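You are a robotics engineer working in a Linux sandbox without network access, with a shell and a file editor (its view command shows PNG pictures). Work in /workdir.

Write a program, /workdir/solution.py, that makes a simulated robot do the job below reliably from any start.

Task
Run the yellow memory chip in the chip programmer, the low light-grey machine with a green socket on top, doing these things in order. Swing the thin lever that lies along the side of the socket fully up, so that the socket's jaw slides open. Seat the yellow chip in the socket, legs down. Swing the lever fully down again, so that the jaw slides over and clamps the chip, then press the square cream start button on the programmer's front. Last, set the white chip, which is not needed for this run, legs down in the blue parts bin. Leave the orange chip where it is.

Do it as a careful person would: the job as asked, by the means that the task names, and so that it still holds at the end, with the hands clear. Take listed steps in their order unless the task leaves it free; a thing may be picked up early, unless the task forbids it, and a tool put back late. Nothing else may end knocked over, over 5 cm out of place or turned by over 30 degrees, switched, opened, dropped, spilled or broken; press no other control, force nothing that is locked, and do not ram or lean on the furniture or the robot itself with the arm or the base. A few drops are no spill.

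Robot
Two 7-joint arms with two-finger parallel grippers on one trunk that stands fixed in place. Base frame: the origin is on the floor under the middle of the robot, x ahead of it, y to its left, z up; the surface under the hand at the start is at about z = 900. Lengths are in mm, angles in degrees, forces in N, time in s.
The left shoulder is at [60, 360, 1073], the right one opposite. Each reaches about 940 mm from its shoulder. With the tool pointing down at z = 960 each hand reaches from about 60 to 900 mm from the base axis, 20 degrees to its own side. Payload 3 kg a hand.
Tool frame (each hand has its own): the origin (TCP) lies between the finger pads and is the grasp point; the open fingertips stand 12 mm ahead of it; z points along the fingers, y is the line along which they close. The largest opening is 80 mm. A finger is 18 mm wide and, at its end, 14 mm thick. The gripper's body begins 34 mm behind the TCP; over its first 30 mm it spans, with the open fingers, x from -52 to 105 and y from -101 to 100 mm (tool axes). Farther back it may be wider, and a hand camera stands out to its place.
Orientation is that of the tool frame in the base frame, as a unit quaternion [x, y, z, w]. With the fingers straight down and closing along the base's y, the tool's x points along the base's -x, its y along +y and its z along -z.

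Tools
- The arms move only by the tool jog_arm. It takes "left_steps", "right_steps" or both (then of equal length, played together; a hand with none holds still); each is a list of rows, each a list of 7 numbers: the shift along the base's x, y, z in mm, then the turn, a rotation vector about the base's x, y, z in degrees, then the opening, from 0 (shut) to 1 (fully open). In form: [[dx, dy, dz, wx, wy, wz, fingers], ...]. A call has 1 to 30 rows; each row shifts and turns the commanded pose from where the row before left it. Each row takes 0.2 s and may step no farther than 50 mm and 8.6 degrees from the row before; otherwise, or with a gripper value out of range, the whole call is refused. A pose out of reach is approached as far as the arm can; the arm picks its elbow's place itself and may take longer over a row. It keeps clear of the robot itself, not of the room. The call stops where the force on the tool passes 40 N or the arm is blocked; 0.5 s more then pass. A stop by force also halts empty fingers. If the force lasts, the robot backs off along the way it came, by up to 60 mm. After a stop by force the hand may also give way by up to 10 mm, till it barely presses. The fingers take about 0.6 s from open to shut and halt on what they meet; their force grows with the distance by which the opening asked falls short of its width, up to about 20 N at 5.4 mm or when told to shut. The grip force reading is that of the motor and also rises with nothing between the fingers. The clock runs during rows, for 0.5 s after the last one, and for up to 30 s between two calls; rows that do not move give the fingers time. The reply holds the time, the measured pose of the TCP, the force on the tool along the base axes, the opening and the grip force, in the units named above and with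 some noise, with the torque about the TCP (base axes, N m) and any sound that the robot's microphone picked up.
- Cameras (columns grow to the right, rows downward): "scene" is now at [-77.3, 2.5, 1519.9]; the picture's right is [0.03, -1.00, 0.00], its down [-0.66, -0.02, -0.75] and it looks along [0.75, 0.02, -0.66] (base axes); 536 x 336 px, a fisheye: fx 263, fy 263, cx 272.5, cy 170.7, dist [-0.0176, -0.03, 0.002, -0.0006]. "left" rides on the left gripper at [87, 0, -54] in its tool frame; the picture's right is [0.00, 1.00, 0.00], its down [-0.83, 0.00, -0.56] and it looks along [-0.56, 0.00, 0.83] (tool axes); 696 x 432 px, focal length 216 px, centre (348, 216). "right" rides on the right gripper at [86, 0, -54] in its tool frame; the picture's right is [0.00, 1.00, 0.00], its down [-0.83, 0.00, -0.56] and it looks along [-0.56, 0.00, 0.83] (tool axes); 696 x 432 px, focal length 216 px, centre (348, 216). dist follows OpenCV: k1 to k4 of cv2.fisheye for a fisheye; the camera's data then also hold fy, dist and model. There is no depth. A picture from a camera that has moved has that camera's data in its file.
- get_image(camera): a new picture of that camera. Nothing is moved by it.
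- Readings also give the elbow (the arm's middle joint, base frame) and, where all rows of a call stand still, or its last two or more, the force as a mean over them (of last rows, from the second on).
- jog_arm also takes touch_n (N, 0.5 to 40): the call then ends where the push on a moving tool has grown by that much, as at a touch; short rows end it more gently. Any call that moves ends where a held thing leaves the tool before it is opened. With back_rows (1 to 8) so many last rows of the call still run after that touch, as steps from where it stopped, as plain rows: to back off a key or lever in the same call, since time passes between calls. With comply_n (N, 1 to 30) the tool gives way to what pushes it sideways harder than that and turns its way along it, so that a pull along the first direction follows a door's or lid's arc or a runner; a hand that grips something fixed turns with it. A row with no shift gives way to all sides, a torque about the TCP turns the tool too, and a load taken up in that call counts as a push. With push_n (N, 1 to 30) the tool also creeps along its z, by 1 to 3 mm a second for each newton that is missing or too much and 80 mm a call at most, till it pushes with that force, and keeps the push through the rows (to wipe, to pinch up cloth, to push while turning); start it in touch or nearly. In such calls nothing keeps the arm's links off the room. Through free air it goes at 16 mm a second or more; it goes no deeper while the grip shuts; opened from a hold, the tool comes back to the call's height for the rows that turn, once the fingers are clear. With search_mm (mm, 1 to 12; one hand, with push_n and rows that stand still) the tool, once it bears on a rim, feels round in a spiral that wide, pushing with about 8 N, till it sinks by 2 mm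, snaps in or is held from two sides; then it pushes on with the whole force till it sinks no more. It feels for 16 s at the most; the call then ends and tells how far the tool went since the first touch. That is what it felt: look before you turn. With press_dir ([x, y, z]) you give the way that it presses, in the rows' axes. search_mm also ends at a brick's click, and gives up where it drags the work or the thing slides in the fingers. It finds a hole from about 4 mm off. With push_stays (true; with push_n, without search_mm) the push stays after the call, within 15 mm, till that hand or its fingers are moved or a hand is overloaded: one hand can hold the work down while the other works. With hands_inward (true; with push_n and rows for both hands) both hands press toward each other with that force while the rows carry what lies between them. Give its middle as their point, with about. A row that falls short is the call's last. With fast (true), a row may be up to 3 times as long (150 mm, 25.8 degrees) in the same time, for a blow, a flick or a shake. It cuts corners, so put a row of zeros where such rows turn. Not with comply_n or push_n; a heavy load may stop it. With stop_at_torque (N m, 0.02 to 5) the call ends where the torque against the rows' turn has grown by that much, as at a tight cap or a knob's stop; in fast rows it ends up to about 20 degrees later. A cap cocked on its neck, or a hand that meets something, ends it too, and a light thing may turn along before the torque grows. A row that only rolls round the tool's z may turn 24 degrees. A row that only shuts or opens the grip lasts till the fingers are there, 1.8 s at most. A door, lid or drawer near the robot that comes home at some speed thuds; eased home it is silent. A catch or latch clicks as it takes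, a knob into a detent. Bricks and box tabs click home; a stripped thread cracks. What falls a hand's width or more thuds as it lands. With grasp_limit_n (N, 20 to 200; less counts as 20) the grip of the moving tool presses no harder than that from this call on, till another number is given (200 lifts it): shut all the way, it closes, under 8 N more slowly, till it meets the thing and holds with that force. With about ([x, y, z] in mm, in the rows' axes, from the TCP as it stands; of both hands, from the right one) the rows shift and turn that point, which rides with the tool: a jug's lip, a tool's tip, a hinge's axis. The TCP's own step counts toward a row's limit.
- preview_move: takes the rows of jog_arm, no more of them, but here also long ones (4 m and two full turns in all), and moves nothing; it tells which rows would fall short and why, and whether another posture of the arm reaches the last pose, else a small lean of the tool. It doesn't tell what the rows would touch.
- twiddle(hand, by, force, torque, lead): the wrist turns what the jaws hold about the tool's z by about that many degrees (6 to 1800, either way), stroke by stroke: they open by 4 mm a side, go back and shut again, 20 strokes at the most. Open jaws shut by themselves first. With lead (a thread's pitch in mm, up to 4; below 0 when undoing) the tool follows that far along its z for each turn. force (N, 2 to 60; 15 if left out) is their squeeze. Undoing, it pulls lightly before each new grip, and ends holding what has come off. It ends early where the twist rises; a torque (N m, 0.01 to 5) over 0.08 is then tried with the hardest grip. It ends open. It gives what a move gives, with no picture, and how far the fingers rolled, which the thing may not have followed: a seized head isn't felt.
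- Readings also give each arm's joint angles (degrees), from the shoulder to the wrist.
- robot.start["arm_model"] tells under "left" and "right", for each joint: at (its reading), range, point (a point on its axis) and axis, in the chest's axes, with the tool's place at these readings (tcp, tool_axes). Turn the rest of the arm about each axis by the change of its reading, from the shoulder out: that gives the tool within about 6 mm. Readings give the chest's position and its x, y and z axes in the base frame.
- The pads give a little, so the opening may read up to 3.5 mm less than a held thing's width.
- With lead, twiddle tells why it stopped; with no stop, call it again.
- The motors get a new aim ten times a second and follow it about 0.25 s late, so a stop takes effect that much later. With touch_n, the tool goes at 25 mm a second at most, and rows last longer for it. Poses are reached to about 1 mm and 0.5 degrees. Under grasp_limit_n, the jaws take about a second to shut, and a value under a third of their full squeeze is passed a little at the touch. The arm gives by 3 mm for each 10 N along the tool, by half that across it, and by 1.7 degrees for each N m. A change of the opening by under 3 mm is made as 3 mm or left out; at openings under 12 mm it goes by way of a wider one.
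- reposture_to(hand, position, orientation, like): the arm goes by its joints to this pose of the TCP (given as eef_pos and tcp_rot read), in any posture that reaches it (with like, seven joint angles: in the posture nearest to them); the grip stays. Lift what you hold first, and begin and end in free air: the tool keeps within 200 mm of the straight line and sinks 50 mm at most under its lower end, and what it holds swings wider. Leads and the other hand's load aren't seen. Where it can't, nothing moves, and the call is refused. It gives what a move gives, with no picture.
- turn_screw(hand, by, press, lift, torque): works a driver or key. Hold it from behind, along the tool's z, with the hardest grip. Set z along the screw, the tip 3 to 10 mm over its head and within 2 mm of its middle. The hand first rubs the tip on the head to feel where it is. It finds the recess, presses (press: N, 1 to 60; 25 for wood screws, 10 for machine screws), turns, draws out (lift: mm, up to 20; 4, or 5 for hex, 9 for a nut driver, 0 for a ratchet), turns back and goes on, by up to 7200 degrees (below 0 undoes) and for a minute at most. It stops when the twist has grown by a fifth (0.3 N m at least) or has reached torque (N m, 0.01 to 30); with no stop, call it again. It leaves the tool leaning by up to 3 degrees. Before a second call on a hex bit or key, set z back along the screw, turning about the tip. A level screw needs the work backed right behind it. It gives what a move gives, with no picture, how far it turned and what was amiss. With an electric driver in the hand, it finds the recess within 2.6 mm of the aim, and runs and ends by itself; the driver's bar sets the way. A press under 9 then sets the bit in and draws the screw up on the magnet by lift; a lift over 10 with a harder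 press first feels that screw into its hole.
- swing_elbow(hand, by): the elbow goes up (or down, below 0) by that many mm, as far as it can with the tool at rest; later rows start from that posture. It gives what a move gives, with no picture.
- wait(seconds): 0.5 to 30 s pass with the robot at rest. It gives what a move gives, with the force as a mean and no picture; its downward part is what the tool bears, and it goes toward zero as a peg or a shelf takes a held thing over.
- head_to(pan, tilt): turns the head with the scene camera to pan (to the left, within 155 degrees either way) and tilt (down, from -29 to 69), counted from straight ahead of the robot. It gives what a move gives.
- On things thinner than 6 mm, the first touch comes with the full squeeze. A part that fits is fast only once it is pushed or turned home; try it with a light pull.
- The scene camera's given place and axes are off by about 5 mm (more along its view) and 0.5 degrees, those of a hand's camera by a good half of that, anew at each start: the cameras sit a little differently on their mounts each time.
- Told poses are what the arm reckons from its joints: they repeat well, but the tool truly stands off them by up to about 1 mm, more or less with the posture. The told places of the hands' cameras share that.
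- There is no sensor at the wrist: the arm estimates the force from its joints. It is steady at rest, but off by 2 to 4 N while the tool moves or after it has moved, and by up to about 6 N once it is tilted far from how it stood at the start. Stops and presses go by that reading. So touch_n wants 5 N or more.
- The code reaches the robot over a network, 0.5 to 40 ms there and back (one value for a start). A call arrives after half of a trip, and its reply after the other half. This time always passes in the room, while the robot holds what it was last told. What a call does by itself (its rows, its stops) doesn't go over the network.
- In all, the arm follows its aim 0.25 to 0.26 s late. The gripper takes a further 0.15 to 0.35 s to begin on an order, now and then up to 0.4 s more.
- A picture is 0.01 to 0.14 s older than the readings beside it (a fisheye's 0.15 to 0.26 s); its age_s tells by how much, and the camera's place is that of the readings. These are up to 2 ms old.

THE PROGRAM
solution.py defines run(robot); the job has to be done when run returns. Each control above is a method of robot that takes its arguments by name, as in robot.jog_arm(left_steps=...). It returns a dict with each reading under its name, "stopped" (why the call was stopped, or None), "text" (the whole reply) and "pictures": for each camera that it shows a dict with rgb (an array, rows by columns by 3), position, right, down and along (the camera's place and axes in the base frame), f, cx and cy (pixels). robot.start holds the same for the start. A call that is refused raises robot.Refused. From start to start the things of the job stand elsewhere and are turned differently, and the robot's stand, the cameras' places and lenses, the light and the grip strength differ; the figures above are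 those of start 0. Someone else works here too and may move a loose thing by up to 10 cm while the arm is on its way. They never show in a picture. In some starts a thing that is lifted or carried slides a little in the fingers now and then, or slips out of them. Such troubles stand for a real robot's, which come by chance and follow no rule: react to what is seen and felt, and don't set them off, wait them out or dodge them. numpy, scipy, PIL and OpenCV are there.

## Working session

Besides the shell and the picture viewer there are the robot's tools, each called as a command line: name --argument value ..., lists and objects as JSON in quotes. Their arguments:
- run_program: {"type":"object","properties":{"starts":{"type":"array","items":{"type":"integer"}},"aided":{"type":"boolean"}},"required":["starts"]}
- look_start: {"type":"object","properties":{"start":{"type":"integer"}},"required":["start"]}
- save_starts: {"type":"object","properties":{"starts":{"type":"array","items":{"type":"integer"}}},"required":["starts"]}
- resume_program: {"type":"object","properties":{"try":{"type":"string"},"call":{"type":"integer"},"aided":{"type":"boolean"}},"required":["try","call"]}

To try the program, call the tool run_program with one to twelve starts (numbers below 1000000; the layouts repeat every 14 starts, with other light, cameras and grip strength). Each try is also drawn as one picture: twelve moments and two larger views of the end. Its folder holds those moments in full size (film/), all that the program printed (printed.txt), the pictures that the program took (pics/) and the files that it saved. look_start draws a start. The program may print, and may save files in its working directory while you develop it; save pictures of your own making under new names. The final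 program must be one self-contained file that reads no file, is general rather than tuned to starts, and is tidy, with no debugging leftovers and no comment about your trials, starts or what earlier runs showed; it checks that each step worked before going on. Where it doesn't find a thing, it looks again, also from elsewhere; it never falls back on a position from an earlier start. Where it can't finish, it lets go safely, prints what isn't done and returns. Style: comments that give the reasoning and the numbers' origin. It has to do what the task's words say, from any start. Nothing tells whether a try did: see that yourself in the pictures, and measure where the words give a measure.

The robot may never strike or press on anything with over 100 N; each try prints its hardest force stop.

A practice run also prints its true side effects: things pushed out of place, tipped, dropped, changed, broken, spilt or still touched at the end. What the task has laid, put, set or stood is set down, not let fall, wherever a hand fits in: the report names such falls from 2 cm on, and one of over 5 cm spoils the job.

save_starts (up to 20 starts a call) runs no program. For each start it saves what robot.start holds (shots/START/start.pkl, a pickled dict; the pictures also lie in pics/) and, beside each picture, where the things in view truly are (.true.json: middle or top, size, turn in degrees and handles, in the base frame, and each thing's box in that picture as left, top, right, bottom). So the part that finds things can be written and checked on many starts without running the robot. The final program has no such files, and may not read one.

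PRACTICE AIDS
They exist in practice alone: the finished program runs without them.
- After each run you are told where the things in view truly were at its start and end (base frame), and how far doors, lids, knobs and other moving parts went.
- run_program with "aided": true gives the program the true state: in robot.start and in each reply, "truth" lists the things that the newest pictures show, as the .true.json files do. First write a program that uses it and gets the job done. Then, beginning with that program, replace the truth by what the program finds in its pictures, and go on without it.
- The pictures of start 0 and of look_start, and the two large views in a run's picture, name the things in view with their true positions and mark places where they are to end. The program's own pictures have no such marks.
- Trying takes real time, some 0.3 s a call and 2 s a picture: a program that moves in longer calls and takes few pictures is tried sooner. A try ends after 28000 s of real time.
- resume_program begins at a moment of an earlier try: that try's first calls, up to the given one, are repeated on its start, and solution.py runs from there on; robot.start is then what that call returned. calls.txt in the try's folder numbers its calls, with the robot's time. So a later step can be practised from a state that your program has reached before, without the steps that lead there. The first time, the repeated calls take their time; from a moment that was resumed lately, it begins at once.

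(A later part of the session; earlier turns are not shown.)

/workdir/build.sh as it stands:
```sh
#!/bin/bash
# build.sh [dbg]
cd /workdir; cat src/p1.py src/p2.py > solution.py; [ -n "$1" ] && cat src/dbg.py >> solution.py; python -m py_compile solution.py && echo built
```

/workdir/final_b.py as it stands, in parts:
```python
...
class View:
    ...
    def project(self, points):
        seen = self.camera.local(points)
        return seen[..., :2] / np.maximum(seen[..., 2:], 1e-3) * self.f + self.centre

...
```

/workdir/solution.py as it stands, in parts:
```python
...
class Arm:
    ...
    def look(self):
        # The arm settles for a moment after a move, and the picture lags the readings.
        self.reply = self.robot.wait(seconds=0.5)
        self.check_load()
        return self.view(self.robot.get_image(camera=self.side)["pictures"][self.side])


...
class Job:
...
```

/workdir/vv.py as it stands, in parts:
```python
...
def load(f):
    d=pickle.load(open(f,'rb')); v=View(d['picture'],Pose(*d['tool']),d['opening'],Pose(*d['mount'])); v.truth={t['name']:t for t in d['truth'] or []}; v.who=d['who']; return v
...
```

View /workdir/pics/v.png

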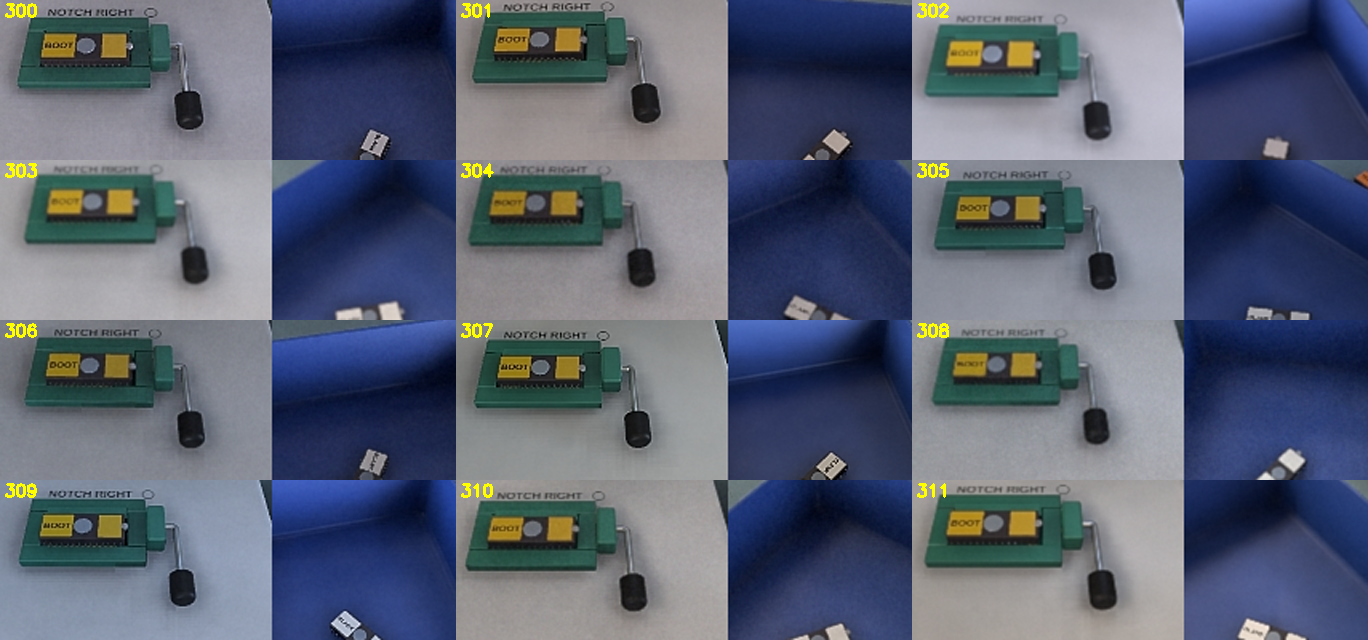

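View /workdir/runs/021_start300/film.png

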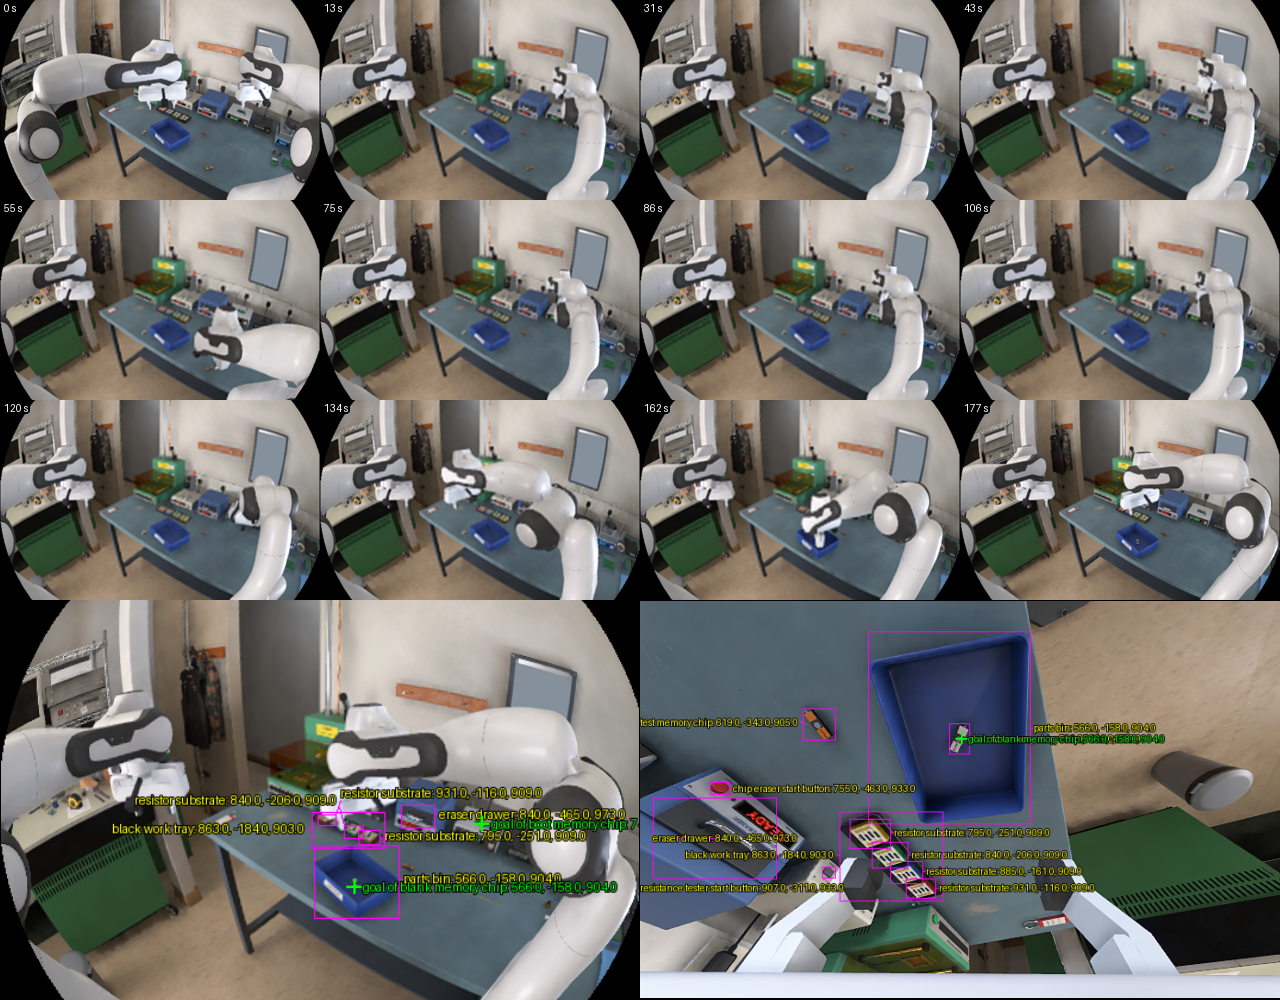

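```bash
cd /workdir && cat runs/021_start300/calls.txt | cut -c1-170 | tail -45; cat src/dbg.py; cat src/t_fake.py; cat src/t_plan.py
```

```text
80 113.6 s wait
81 113.6 s get_image
82 115.2 s jog_arm
83 116.3 s jog_arm
84 117.1 s jog_arm
85 119.8 s jog_arm
86 121.3 s jog_arm
87 122.4 s jog_arm
88 123.5 s jog_arm
89 126.5 s jog_arm
90 127.6 s wait
91 127.6 s get_image
92 134.1 s jog_arm
93 135.2 s wait
94 135.2 s get_image
95 137.4 s jog_arm
96 138.4 s wait
97 138.5 s get_image
98 139.4 s preview_move
99 141.1 s jog_arm
100 142.1 s wait
101 142.2 s get_image
102 143.8 s jog_arm
103 146.7 s jog_arm
104 148.1 s jog_arm
105 149.7 s jog_arm
106 151.2 s jog_arm
107 152.9 s jog_arm
108 153.9 s wait
109 154.0 s get_image
110 155.2 s jog_arm
111 156.2 s wait
112 156.2 s get_image
113 157.0 s jog_arm
114 162.2 s jog_arm
115 165.3 s jog_arm
116 166.4 s jog_arm
117 167.4 s jog_arm
118 169.7 s jog_arm
119 170.7 s wait
120 170.8 s get_image
121 173.0 s jog_arm
122 174.0 s wait
123 174.0 s get_image
124 176.6 s jog_arm


# ======== development only
import pickle as _pk, traceback as _tb, sys as _sys, time as _time
np.set_printoptions(precision=1, suppress=True, linewidth=200)
_S = dict(n=0, job=None, f=None)
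def _log(*a):
    if _S['f'] is None: _S['f'] = open('log.txt', 'w')
    print(*a, file=_S['f'], flush=True)
def _who():
    return '<'.join(f.name for f in _tb.extract_stack()[-3::-1][:5] if f.name not in ('go', 'move', 'feel', 'w', 'run', '_run', '<module>', '_move', '_look'))[:40]
def _fmt(x):
    if isinstance(x, Pose): return '%s yaw %.1f tilt %.1f' % (x.p, x.yaw, x.tilt)
    if isinstance(x, (tuple, list)): return '(' + ', '.join(map(_fmt, x)) + ')'
    if isinstance(x, np.ndarray): return np.array2string(x, precision=2)
    if isinstance(x, View): return 'view'
    return str(x)
_mv = Arm.move
def _move(self, *t, **k):
    try: ok = _mv(self, *t, **k)
    except Dropped: _log('  m DROPPED', _who(), 'j7 stopped dropped at', self.pose.p, self.reply['stopped'], [l for l in self.reply['text'].split('\n') if 'heard' in l]); raise
    r = self.reply; P = self.pose; j = _S['job']
    loc = j.socket.local(P.p) if j and j.socket and np.linalg.norm(P.p - j.socket.p) < 160 else P.p
    heard = [l for l in r['text'].split('\n') if 'heard' in l or 'reach' in l or 'left the' in l]
    _log('  m t%.1f' % r['time'], _who(), loc, 'err', P.p - t[-1].p, '%.1f' % np.linalg.norm(turn_vector(P.R @ t[-1].R.T)), 'F', np.array(r[self.side + '_ft_force']), 'w', self.width, 'j7 %.0f/%.0f' % (r[self.side + '_joint angles'][6], self.wrist_angle(P)), 'J%.0f,%.0f,%.0f' % tuple(r[self.side + '_joint angles'][:3]), (r['stopped'] or '')[:90], [h[:110] for h in heard] or '')
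    return ok
Arm.move = _move
def _look(self):
    self.reply = self.robot.wait(seconds=0.5); self.check_load(); r = self.robot.get_image(camera=self.side); v = self.view(r['pictures'][self.side])
    _S['n'] += 1; n = 'v%02d' % _S['n']
    _pk.dump(dict(picture=r['pictures'][self.side], tool=(v.tool.p, v.tool.R), opening=v.opening, mount=((self.mount or MOUNT).p, (self.mount or MOUNT).R), truth=r.get('truth'), who=_who()), open(n + '.pkl', 'wb'))
    _log(n, _who())
    for t in r.get('truth') or []:
        if t['name'] == 'socket lever': _log('      T lever', t['now'])
        if t['name'] in ('boot memory chip', 'blank memory chip') and np.linalg.norm(t['centre'] - v.tool.p) < 300: _log('      T', t['name'][:5], t['centre'], t['yaw'], t['tilt'], t['foot_top_z'], 'in tool', v.tool.local(t['centre']))
        if t['name'] in ('chip socket', 'parts bin') and np.linalg.norm(t['top'] - v.tool.p) < 250: _log('      T', t['name'], t['top'], t['yaw'])
    return v
Arm.look = _look
def _spy(owner, name):
    f = owner[name] if isinstance(owner, dict) else getattr(owner, name)
    def w(*a, **k):
        r = f(*a, **k); _log('    >', name, _fmt(r)); return r
    if isinstance(owner, dict): owner[name] = w
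    else: setattr(owner, name, w)
for _n in ('measure_socket', 'measure_chip', 'lever_angle', 'find_bin'): _spy(globals(), _n)
for _n in ('measure_held', 'is_seated', 'take', 'insert', 'set_down', 'grasp_for', 'place_in_bin'):
    if hasattr(Job, _n): _spy(Job, _n)
_re = Arm.raise_elbow
def _raise(self):
    r = self.reply; _re(self)
    if r is not self.reply: _log('  swing', np.array(r['right_joint angles']), '->', np.array(self.reply['right_joint angles']), 'err', self.pose.p - self.aim.p, 't', r['time'], self.reply['time'], self.reply['stopped'])
Arm.raise_elbow = _raise
_ji = Job.__init__
def _init(self, robot):
    _S['job'] = None; _ji(self, robot); _S['job'] = self
Job.__init__ = _init
_pb = Job.press_button
def _press(self):
    _pb(self); self.arm.opening = 80.0
    self.arm.go(self.socket @ fingers_down([-130, 0, 68])); self.arm.look()
Job.press_button = _press
_run = run
def run(robot):
    _S.update(n=0, job=None, f=None)
    try: _run(robot)
    except Exception: _log(_tb.format_exc()); raise
    _log('END cpu %.0f' % _time.process_time())

# ---- practice: open the fingers at chosen moments, to exercise the recovery
import sys as _s
_plan = []
_mv2 = Arm.move
def _fake(self, *t, **k):
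    if self.held and _plan:
        who, skip, frac = _plan[0]
        if who in '<'.join(f.name for f in _tb.extract_stack()[::-1] if f.name not in ('go', 'move', 'feel', 'w')):
            if skip: _plan[0] = (who, skip - 1, frac)
            else:
                _plan.pop(0)
                a, b = self.aim, t[0]
                _mv2(self, Pose(a.p + frac * (b.p - a.p), turn(frac * turn_vector(b.R @ a.R.T)) @ a.R), **k)
                self.robot.jog_arm(right_steps=[[0] * 6 + [(self.width + 8) / 80]])
                self.reply = self.robot.jog_arm(right_steps=[[0] * 6 + [0]])
                _log('  FAKE DROP', who, self.pose.p); self.check_load()
    return _mv2(self, *t, **k)
Arm.move = _fake
_run2 = run
def run(robot):
    key = int(robot.start['right_eef_pos'][0]), int(robot.start['left_eef_pos'][0])
    _plan[:] = PLANS(np.random.default_rng([abs(k) for k in key]))
    print(_plan)
    _run2(robot)

def PLANS(r):
    y = [('_fake<take<seat', 0), ('_fake<insert', 0), ('_fake<insert', 0), ('_fake<insert', 1), ('_fake<insert', 1), ('_fake<insert', 2)][r.integers(6)]
    w = [('_fake<take<bin', 0), ('_fake<lower_into_bin', 0), ('_fake<lower_into_bin', 0), ('_fake<lower_into_bin', 0), ('_fake<set_down<lower', 1)][r.integers(5)]
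    return [(*y, float(r.uniform(0.1, 1.0))), (*w, float(r.uniform(0.1, 1.0)))]
```

```bash
cd /workdir && ./build.sh dbg && cat >> solution.py <<'EOF'
LABELS = ((-17.1, -6.9), (4.4, 18.1))
Job.bin_white = lambda self: (self.arm.robot.wait(seconds=10), self.arm.look(), self.arm.robot.wait(seconds=20), self.arm.look())
EOF
cat vv.py
```

```text
built
import sys,pickle
sys.path.insert(0,'src')
from p1 import *
np.set_printoptions(precision=1,suppress=True,linewidth=200)
def load(f):
    d=pickle.load(open(f,'rb')); v=View(d['picture'],Pose(*d['tool']),d['opening'],Pose(*d['mount'])); v.truth={t['name']:t for t in d['truth'] or []}; v.who=d['who']; return v
if __name__=='__main__':
    # vv.py cols scale crop(0/1) run:n,n ...
    cols,sc,crop=int(sys.argv[1]),float(sys.argv[2]),int(sys.argv[3]); ims=[]
    import glob
    for a in sys.argv[4:]:
        r,ns=a.split(':')
        for n in ns.split(','):
            v=load(glob.glob(f'runs/{r}*/v{int(n):02d}.pkl')[0]); im=v.rgb[::-1,::-1,::-1].astype(np.uint8)
            if crop: im=im[40:300,198:498]
            im=cv2.resize(im,None,fx=sc,fy=sc,interpolation=cv2.INTER_CUBIC); cv2.putText(im,f'{r} {n}',(5,20),0,.6,(0,255,255),2); ims.append(im)
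    while len(ims)%cols: ims.append(ims[0]*0)
    cv2.imwrite('pics/v.png',np.vstack([np.hstack(ims[i:i+cols]) for i in range(0,len(ims),cols)]))
```

run_program --starts '[0]' --aided true

```text
start 0: the program ran to its end; ended at 187 s after 119 calls; force stops 0; side effects: none; picture: runs/022_start0/film.png
truly, at the start (base frame, mm): boot memory chip middle [363.0, -279.0, 905.0], turned -100.0 degrees; chip socket top [743.0, -671.0, 964.0], turned -135.0 degrees; chip programmer start button middle [645.0, -664.0, 933.0], slid to -0.0 (shut 0.0, open 3.0); blank memory chip middle [658.0, 21.0, 905.0], turned -45.0 degrees; parts bin top [577.0, -169.0, 904.0], turned 12.0 degrees; rechargeable cell middle [261.0, -692.0, 907.0], turned -135.0 degrees; air nozzle middle [343.0, -746.0, 913.0], turned -135.0 degrees; rechargeable cell middle [288.0, -718.0, 907.0], turned -135.0 degrees; test memory chip middle [619.0, -343.0, 905.0], turned -135.0 degrees; cell charger start button middle [525.0, -806.0, 933.0], slid to -0.0 (shut 0.0, open 3.0); air nozzle middle [308.0, -781.0, 913.0], turned -135.0 degrees; chip eraser start button middle [755.0, -463.0, 933.0], slid to -0.0 (shut 0.0, open 3.0); socket jaw middle [749.0, -678.0, 967.0], slid to 4.3 (shut 0.0, open 4.0); cell charger middle [605.0, -816.0, 934.0], turned -45.0 degrees; resistor substrate middle [795.0, -251.0, 909.0], turned -135.0 degrees
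truly, at the end (base frame, mm): socket lever middle [695.0, -684.0, 972.0], turned to 84.9 degrees (shut 0.0, open 85.0); boot memory chip middle [740.0, -671.0, 969.0], turned 46.0 degrees; chip socket top [742.0, -673.0, 964.0], turned -134.0 degrees; chip programmer start button middle [644.0, -667.0, 933.0], slid to -0.0 (shut 0.0, open 3.0); blank memory chip middle [658.0, 21.0, 905.0], turned -45.0 degrees; parts bin top [577.0, -169.0, 904.0], turned 12.0 degrees; chip programmer middle [753.0, -683.0, 937.0], turned -44.0 degrees; chip eraser start button middle [755.0, -463.0, 933.0], slid to -0.0 (shut 0.0, open 3.0); eraser drawer middle [840.0, -465.0, 973.0], slid to 0.0 (shut 0.0, open 115.0); chip eraser middle [870.0, -495.0, 967.0], turned -45.0 degrees; chip programmer plug middle [861.0, -790.0, 1030.0], turned -135.0 degrees; cell charger middle [605.0, -816.0, 934.0], turned -45.0 degrees; cell charger start button middle [525.0, -806.0, 933.0], slid to -0.0 (shut 0.0, open 3.0); test memory chip middle [619.0, -343.0, 905.0], turned -135.0 degrees; chip programmer cord middle [833.0, -776.0, 931.0]; programmer data cord middle [893.0, -727.0, 955.0]
truly, parts that move: chip programmer start button slides from 0 (shut) to 3 (open) mm: -0 at the start, -0 to 3 on the way, -0 at the end; cell charger start button slides from 0 (shut) to 3 (open) mm: -0 at the start, -0 to -0 on the way, -0 at the end; chip eraser start button slides from 0 (shut) to 3 (open) mm: -0 at the start, -0 to -0 on the way, -0 at the end; socket jaw slides from 0 (shut) to 4 (open) mm: 4.3 at the start, -0 to 4.3 on the way, 4.3 at the end; eraser drawer slides from 0 (shut) to 115 (open) mm: 0 at the start, 0 to 0 on the way, 0 at the end; socket lever turns from 0 (shut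) to 85 (open) degrees: 85 at the start, -0 to 85 on the way, 84.9 at the end; probe arm turns from 0 (shut) to 95 (open) degrees: 95 at the start, 95 to 95 on the way, 95 at the end
```

```bash
cd /workdir && ls runs/022_start0/*.pkl | tail -4 && n=$(ls runs/022_start0/v*.pkl | wc -l) && python vv.py 2 1.0 0 022:$((n-3)),$((n-2)),$((n-1)),$n; cat runs/022_start0/printed.txt; cp final_b.py solution.py
```

```text
runs/022_start0/v16.pkl
runs/022_start0/v17.pkl
runs/022_start0/v18.pkl
runs/022_start0/v19.pkl
```

View /workdir/pics/v.png

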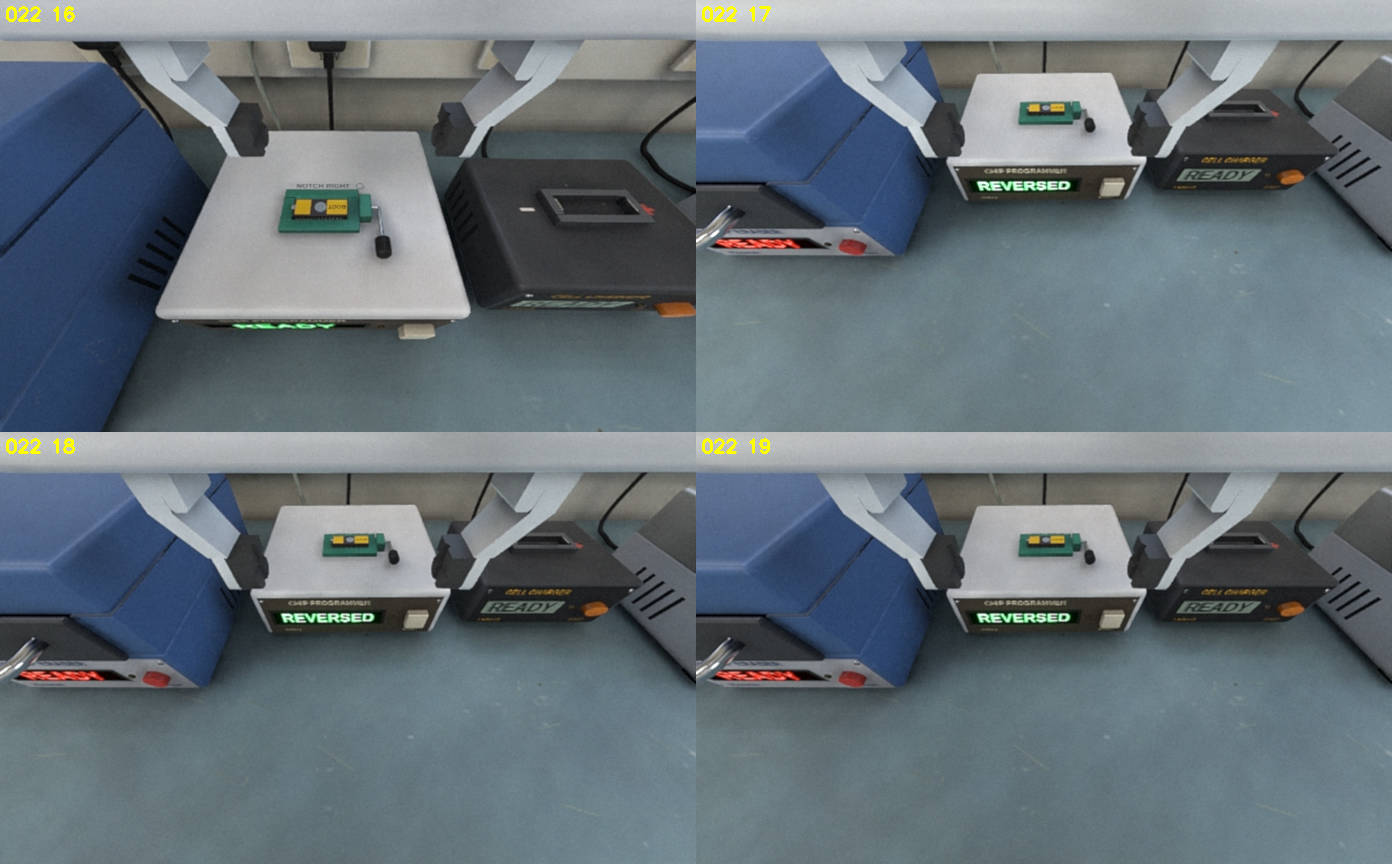

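```bash
cd /workdir && python - <<'EOF'
import glob,pickle,json,collections
names=collections.Counter()
ex={}
for f in glob.glob('runs/02[02]_start*/v*.pkl'):
    d=pickle.load(open(f,'rb'))
    for t in d['truth'] or []:
        names[t['name']]+=1; ex.setdefault(t['name'],(f,t))
print(sorted(names))
for n in names:
    if any(k in n for k in ('cord','plug','host','comput','data','laptop','jack')): print(ex[n])
EOF
```

```text
['black work tray', 'blank memory chip', 'boot memory chip', 'cell charger', 'cell charger cord', 'cell charger plug', 'cell charger start button', 'chip eraser', 'chip eraser cord', 'chip eraser plug', 'chip eraser start button', 'chip programmer', 'chip programmer cord', 'chip programmer plug', 'chip programmer start button', 'chip socket', 'eraser drawer', 'lockout tag', 'parts bin', 'programmer data cord', 'rechargeable cell', 'resistance tester start button', 'resistor substrate', 'socket jaw', 'socket lever', 'test memory chip', 'trim stage start button']
('runs/020_start201/v01.pkl', {'name': 'chip programmer plug', 'centre': [861.0, -790.0, 1030.0], 'size': [36.0, 40.0, 43.0], 'yaw': -135.0, 'tilt': 90, 'foot_top_z': [1010.0, 1050.0]})
('runs/020_start201/v01.pkl', {'name': 'chip programmer cord', 'centre': [833.0, -776.0, 931.0], 'corners': [[855.0, -782.0, 929.0], [782.0, -775.0, 922.0], [785.0, -778.0, 916.0], [856.0, -783.0, 943.0]], 'top_z': 1000.0})
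('runs/020_start201/v01.pkl', {'name': 'programmer data cord', 'centre': [893.0, -727.0, 955.0], 'corners': [[926.0, -742.0, 1010.0], [850.0, -707.0, 930.0], [850.0, -707.0, 930.0], [926.0, -742.0, 1010.0]], 'top_z': 1010.0})
('runs/020_start201/v01.pkl', {'name': 'cell charger plug', 'centre': [720.0, -931.0, 1030.0], 'size': [36.0, 40.0, 43.0], 'yaw': -135.0, 'tilt': 90, 'foot_top_z': [1010.0, 1050.0]})
('runs/020_start201/v13.pkl', {'name': 'cell charger cord', 'centre': [685.0, -908.0, 929.0], 'corners': [[714.0, -926.0, 949.0], [622.0, -886.0, 922.0], [622.0, -886.0, 922.0], [713.0, -926.0, 942.0]], 'top_z': 1000.0})
('runs/020_start201/v10.pkl', {'name': 'chip eraser cord', 'centre': [977.0, -615.0, 929.0], 'corners': [[1007.0, -632.0, 950.0], [911.0, -596.0, 922.0], [911.0, -596.0, 922.0], [1007.0, -632.0, 943.0]], 'top_z': 1000.0})
('runs/020_start201/v02.pkl', {'name': 'chip eraser plug', 'centre': [1013.0, -638.0, 1030.0], 'size': [36.0, 40.0, 43.0], 'yaw': -135.0, 'tilt': 90, 'foot_top_z': [1010.0, 1050.0]})
```

```bash
cd /workdir && python - <<'EOF'
import glob
from vv import *
tiles=[]
for f in sorted(glob.glob('runs/020_start201/v*.pkl')+glob.glob('runs/022_start0/v*.pkl')):
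    v=load(f)
    P=np.array([[926,-742,1015.],[850,-707,930]])
    px=v.project(P)
    ok=all(0<x<696 and 0<y<432 and v.clear[int(y),int(x)] for x,y in px)
    print(f,ok,px.round().tolist(),np.linalg.norm(v.camera.p-P[0]).round())
    if ok:
        im=v.rgb[...,::-1].astype(np.uint8); c=px.mean(0).astype(int)
        im=cv2.getRectSubPix(im,(200,160),(float(c[0]),float(c[1])))[::-1,::-1]
        tiles.append(cv2.resize(im,None,fx=2.2,fy=2.2,interpolation=cv2.INTER_CUBIC))
tiles=tiles[:6]
while len(tiles)%3: tiles.append(tiles[0]*0)
cv2.imwrite('pics/v.png',np.vstack([np.hstack(tiles[i:i+3]) for i in range(0,len(tiles),3)]))
EOF
```

```text
runs/020_start201/v01.pkl True [[352.0, 335.0], [352.0, 255.0]] 376.0
runs/020_start201/v02.pkl True [[437.0, 373.0], [397.0, 261.0]] 293.0
runs/020_start201/v03.pkl False [[446.0, 396.0], [410.0, 277.0]] 301.0
runs/020_start201/v04.pkl False [[446.0, 396.0], [410.0, 277.0]] 301.0
runs/020_start201/v05.pkl False [[444.0, 397.0], [410.0, 278.0]] 301.0
runs/020_start201/v06.pkl False [[57.0, 383.0], [102.0, 325.0]] 809.0
runs/020_start201/v07.pkl False [[-5.0, 448.0], [55.0, 373.0]] 794.0
runs/020_start201/v08.pkl False [[-1044.0, 453.0], [-493.0, 284.0]] 750.0
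runs/020_start201/v09.pkl True [[78.0, 339.0], [237.0, 230.0]] 248.0
runs/020_start201/v10.pkl True [[99.0, 345.0], [244.0, 240.0]] 257.0
runs/020_start201/v11.pkl False [[444.0, 397.0], [409.0, 277.0]] 301.0
runs/020_start201/v12.pkl False [[445.0, 396.0], [410.0, 277.0]] 301.0
runs/020_start201/v13.pkl False [[445.0, 398.0], [410.0, 278.0]] 301.0
runs/020_start201/v14.pkl False [[406.0, 429.0], [382.0, 334.0]] 414.0
runs/020_start201/v15.pkl False [[-397.0, 220.0], [-221.0, 138.0]] 746.0
runs/020_start201/v16.pkl False [[-1584.0, -212.0], [-819.0, -205.0]] 817.0
runs/020_start201/v17.pkl False [[-15596.0, -2373.0], [-2460.0, -612.0]] 806.0
runs/020_start201/v18.pkl False [[-64965800.0, -135579042.0], [-48317849.0, -137334237.0]] 748.0
runs/020_start201/v19.pkl False [[-53124270.0, -114344901.0], [-37913647.0, -116591419.0]] 640.0
runs/020_start201/v20.pkl False [[-377.0, 219.0], [-208.0, 140.0]] 745.0
runs/020_start201/v21.pkl False [[-769.0, 298.0], [-441.0, 168.0]] 730.0
runs/022_start0/v01.pkl True [[349.0, 334.0], [350.0, 254.0]] 373.0
runs/022_start0/v02.pkl True [[438.0, 370.0], [397.0, 257.0]] 289.0
runs/022_start0/v03.pkl False [[447.0, 395.0], [411.0, 275.0]] 298.0
runs/022_start0/v04.pkl False [[447.0, 394.0], [411.0, 275.0]] 298.0
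runs/022_start0/v05.pkl False [[446.0, 396.0], [410.0, 275.0]] 297.0
runs/022_start0/v06.pkl False [[50.0, 380.0], [97.0, 320.0]] 799.0
runs/022_start0/v07.pkl False [[-12.0, 445.0], [49.0, 369.0]] 785.0
runs/022_start0/v08.pkl False [[-137847095.0, -50347258.0], [-120346384.0, -57005579.0]] 692.0
runs/022_start0/v09.pkl False [[51.0, 379.0], [97.0, 318.0]] 784.0
runs/022_start0/v10.pkl False [[-13.0, 445.0], [48.0, 367.0]] 769.0
runs/022_start0/v11.pkl False [[349.0, 518.0], [339.0, 452.0]] 797.0
runs/022_start0/v12.pkl True [[81.0, 338.0], [237.0, 228.0]] 247.0
runs/022_start0/v13.pkl True [[97.0, 343.0], [242.0, 237.0]] 257.0
runs/022_start0/v14.pkl False [[446.0, 396.0], [410.0, 276.0]] 298.0
runs/022_start0/v15.pkl False [[447.0, 397.0], [411.0, 277.0]] 298.0
runs/022_start0/v16.pkl False [[447.0, 397.0], [411.0, 276.0]] 298.0
runs/022_start0/v17.pkl False [[407.0, 428.0], [382.0, 333.0]] 411.0
runs/022_start0/v18.pkl False [[407.0, 428.0], [382.0, 333.0]] 411.0
runs/022_start0/v19.pkl False [[407.0, 428.0], [382.0, 333.0]] 411.0
```

View /workdir/pics/v.png

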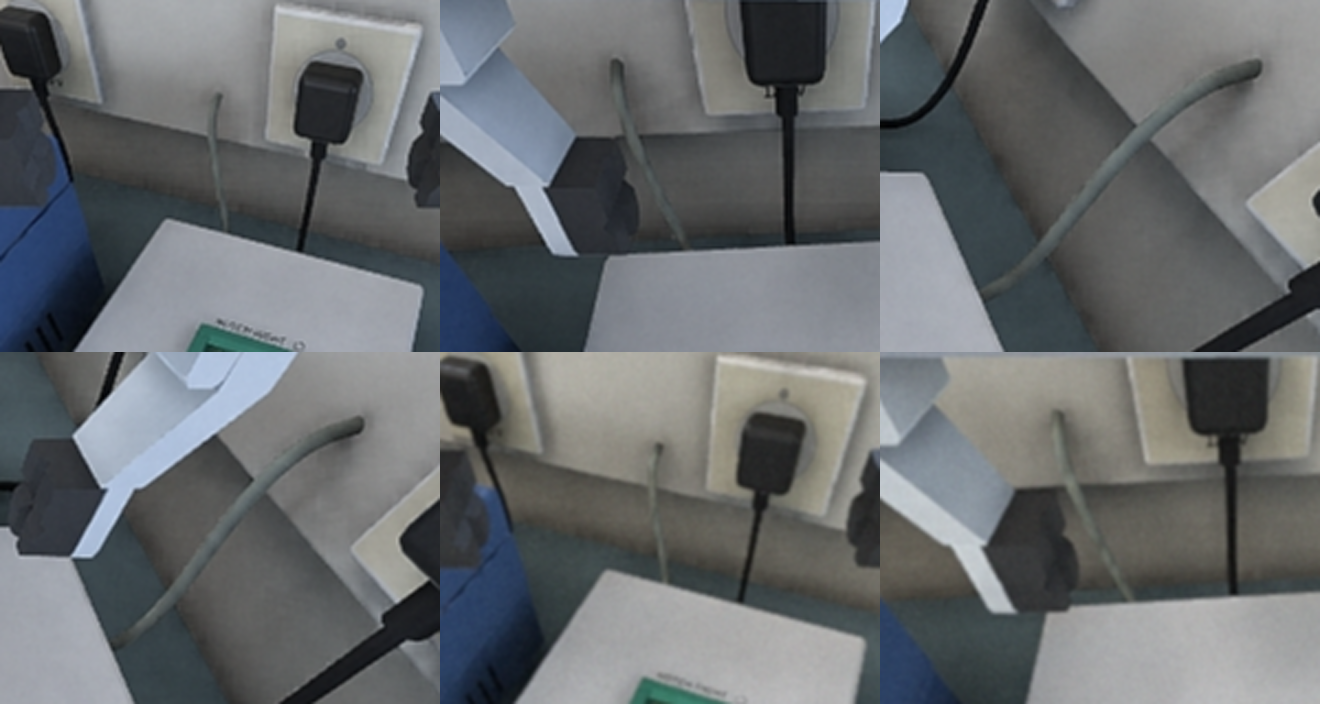

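```bash
cd /workdir && ./build.sh && cmp solution.py final_b.py && echo same
```

```text
built
same
```

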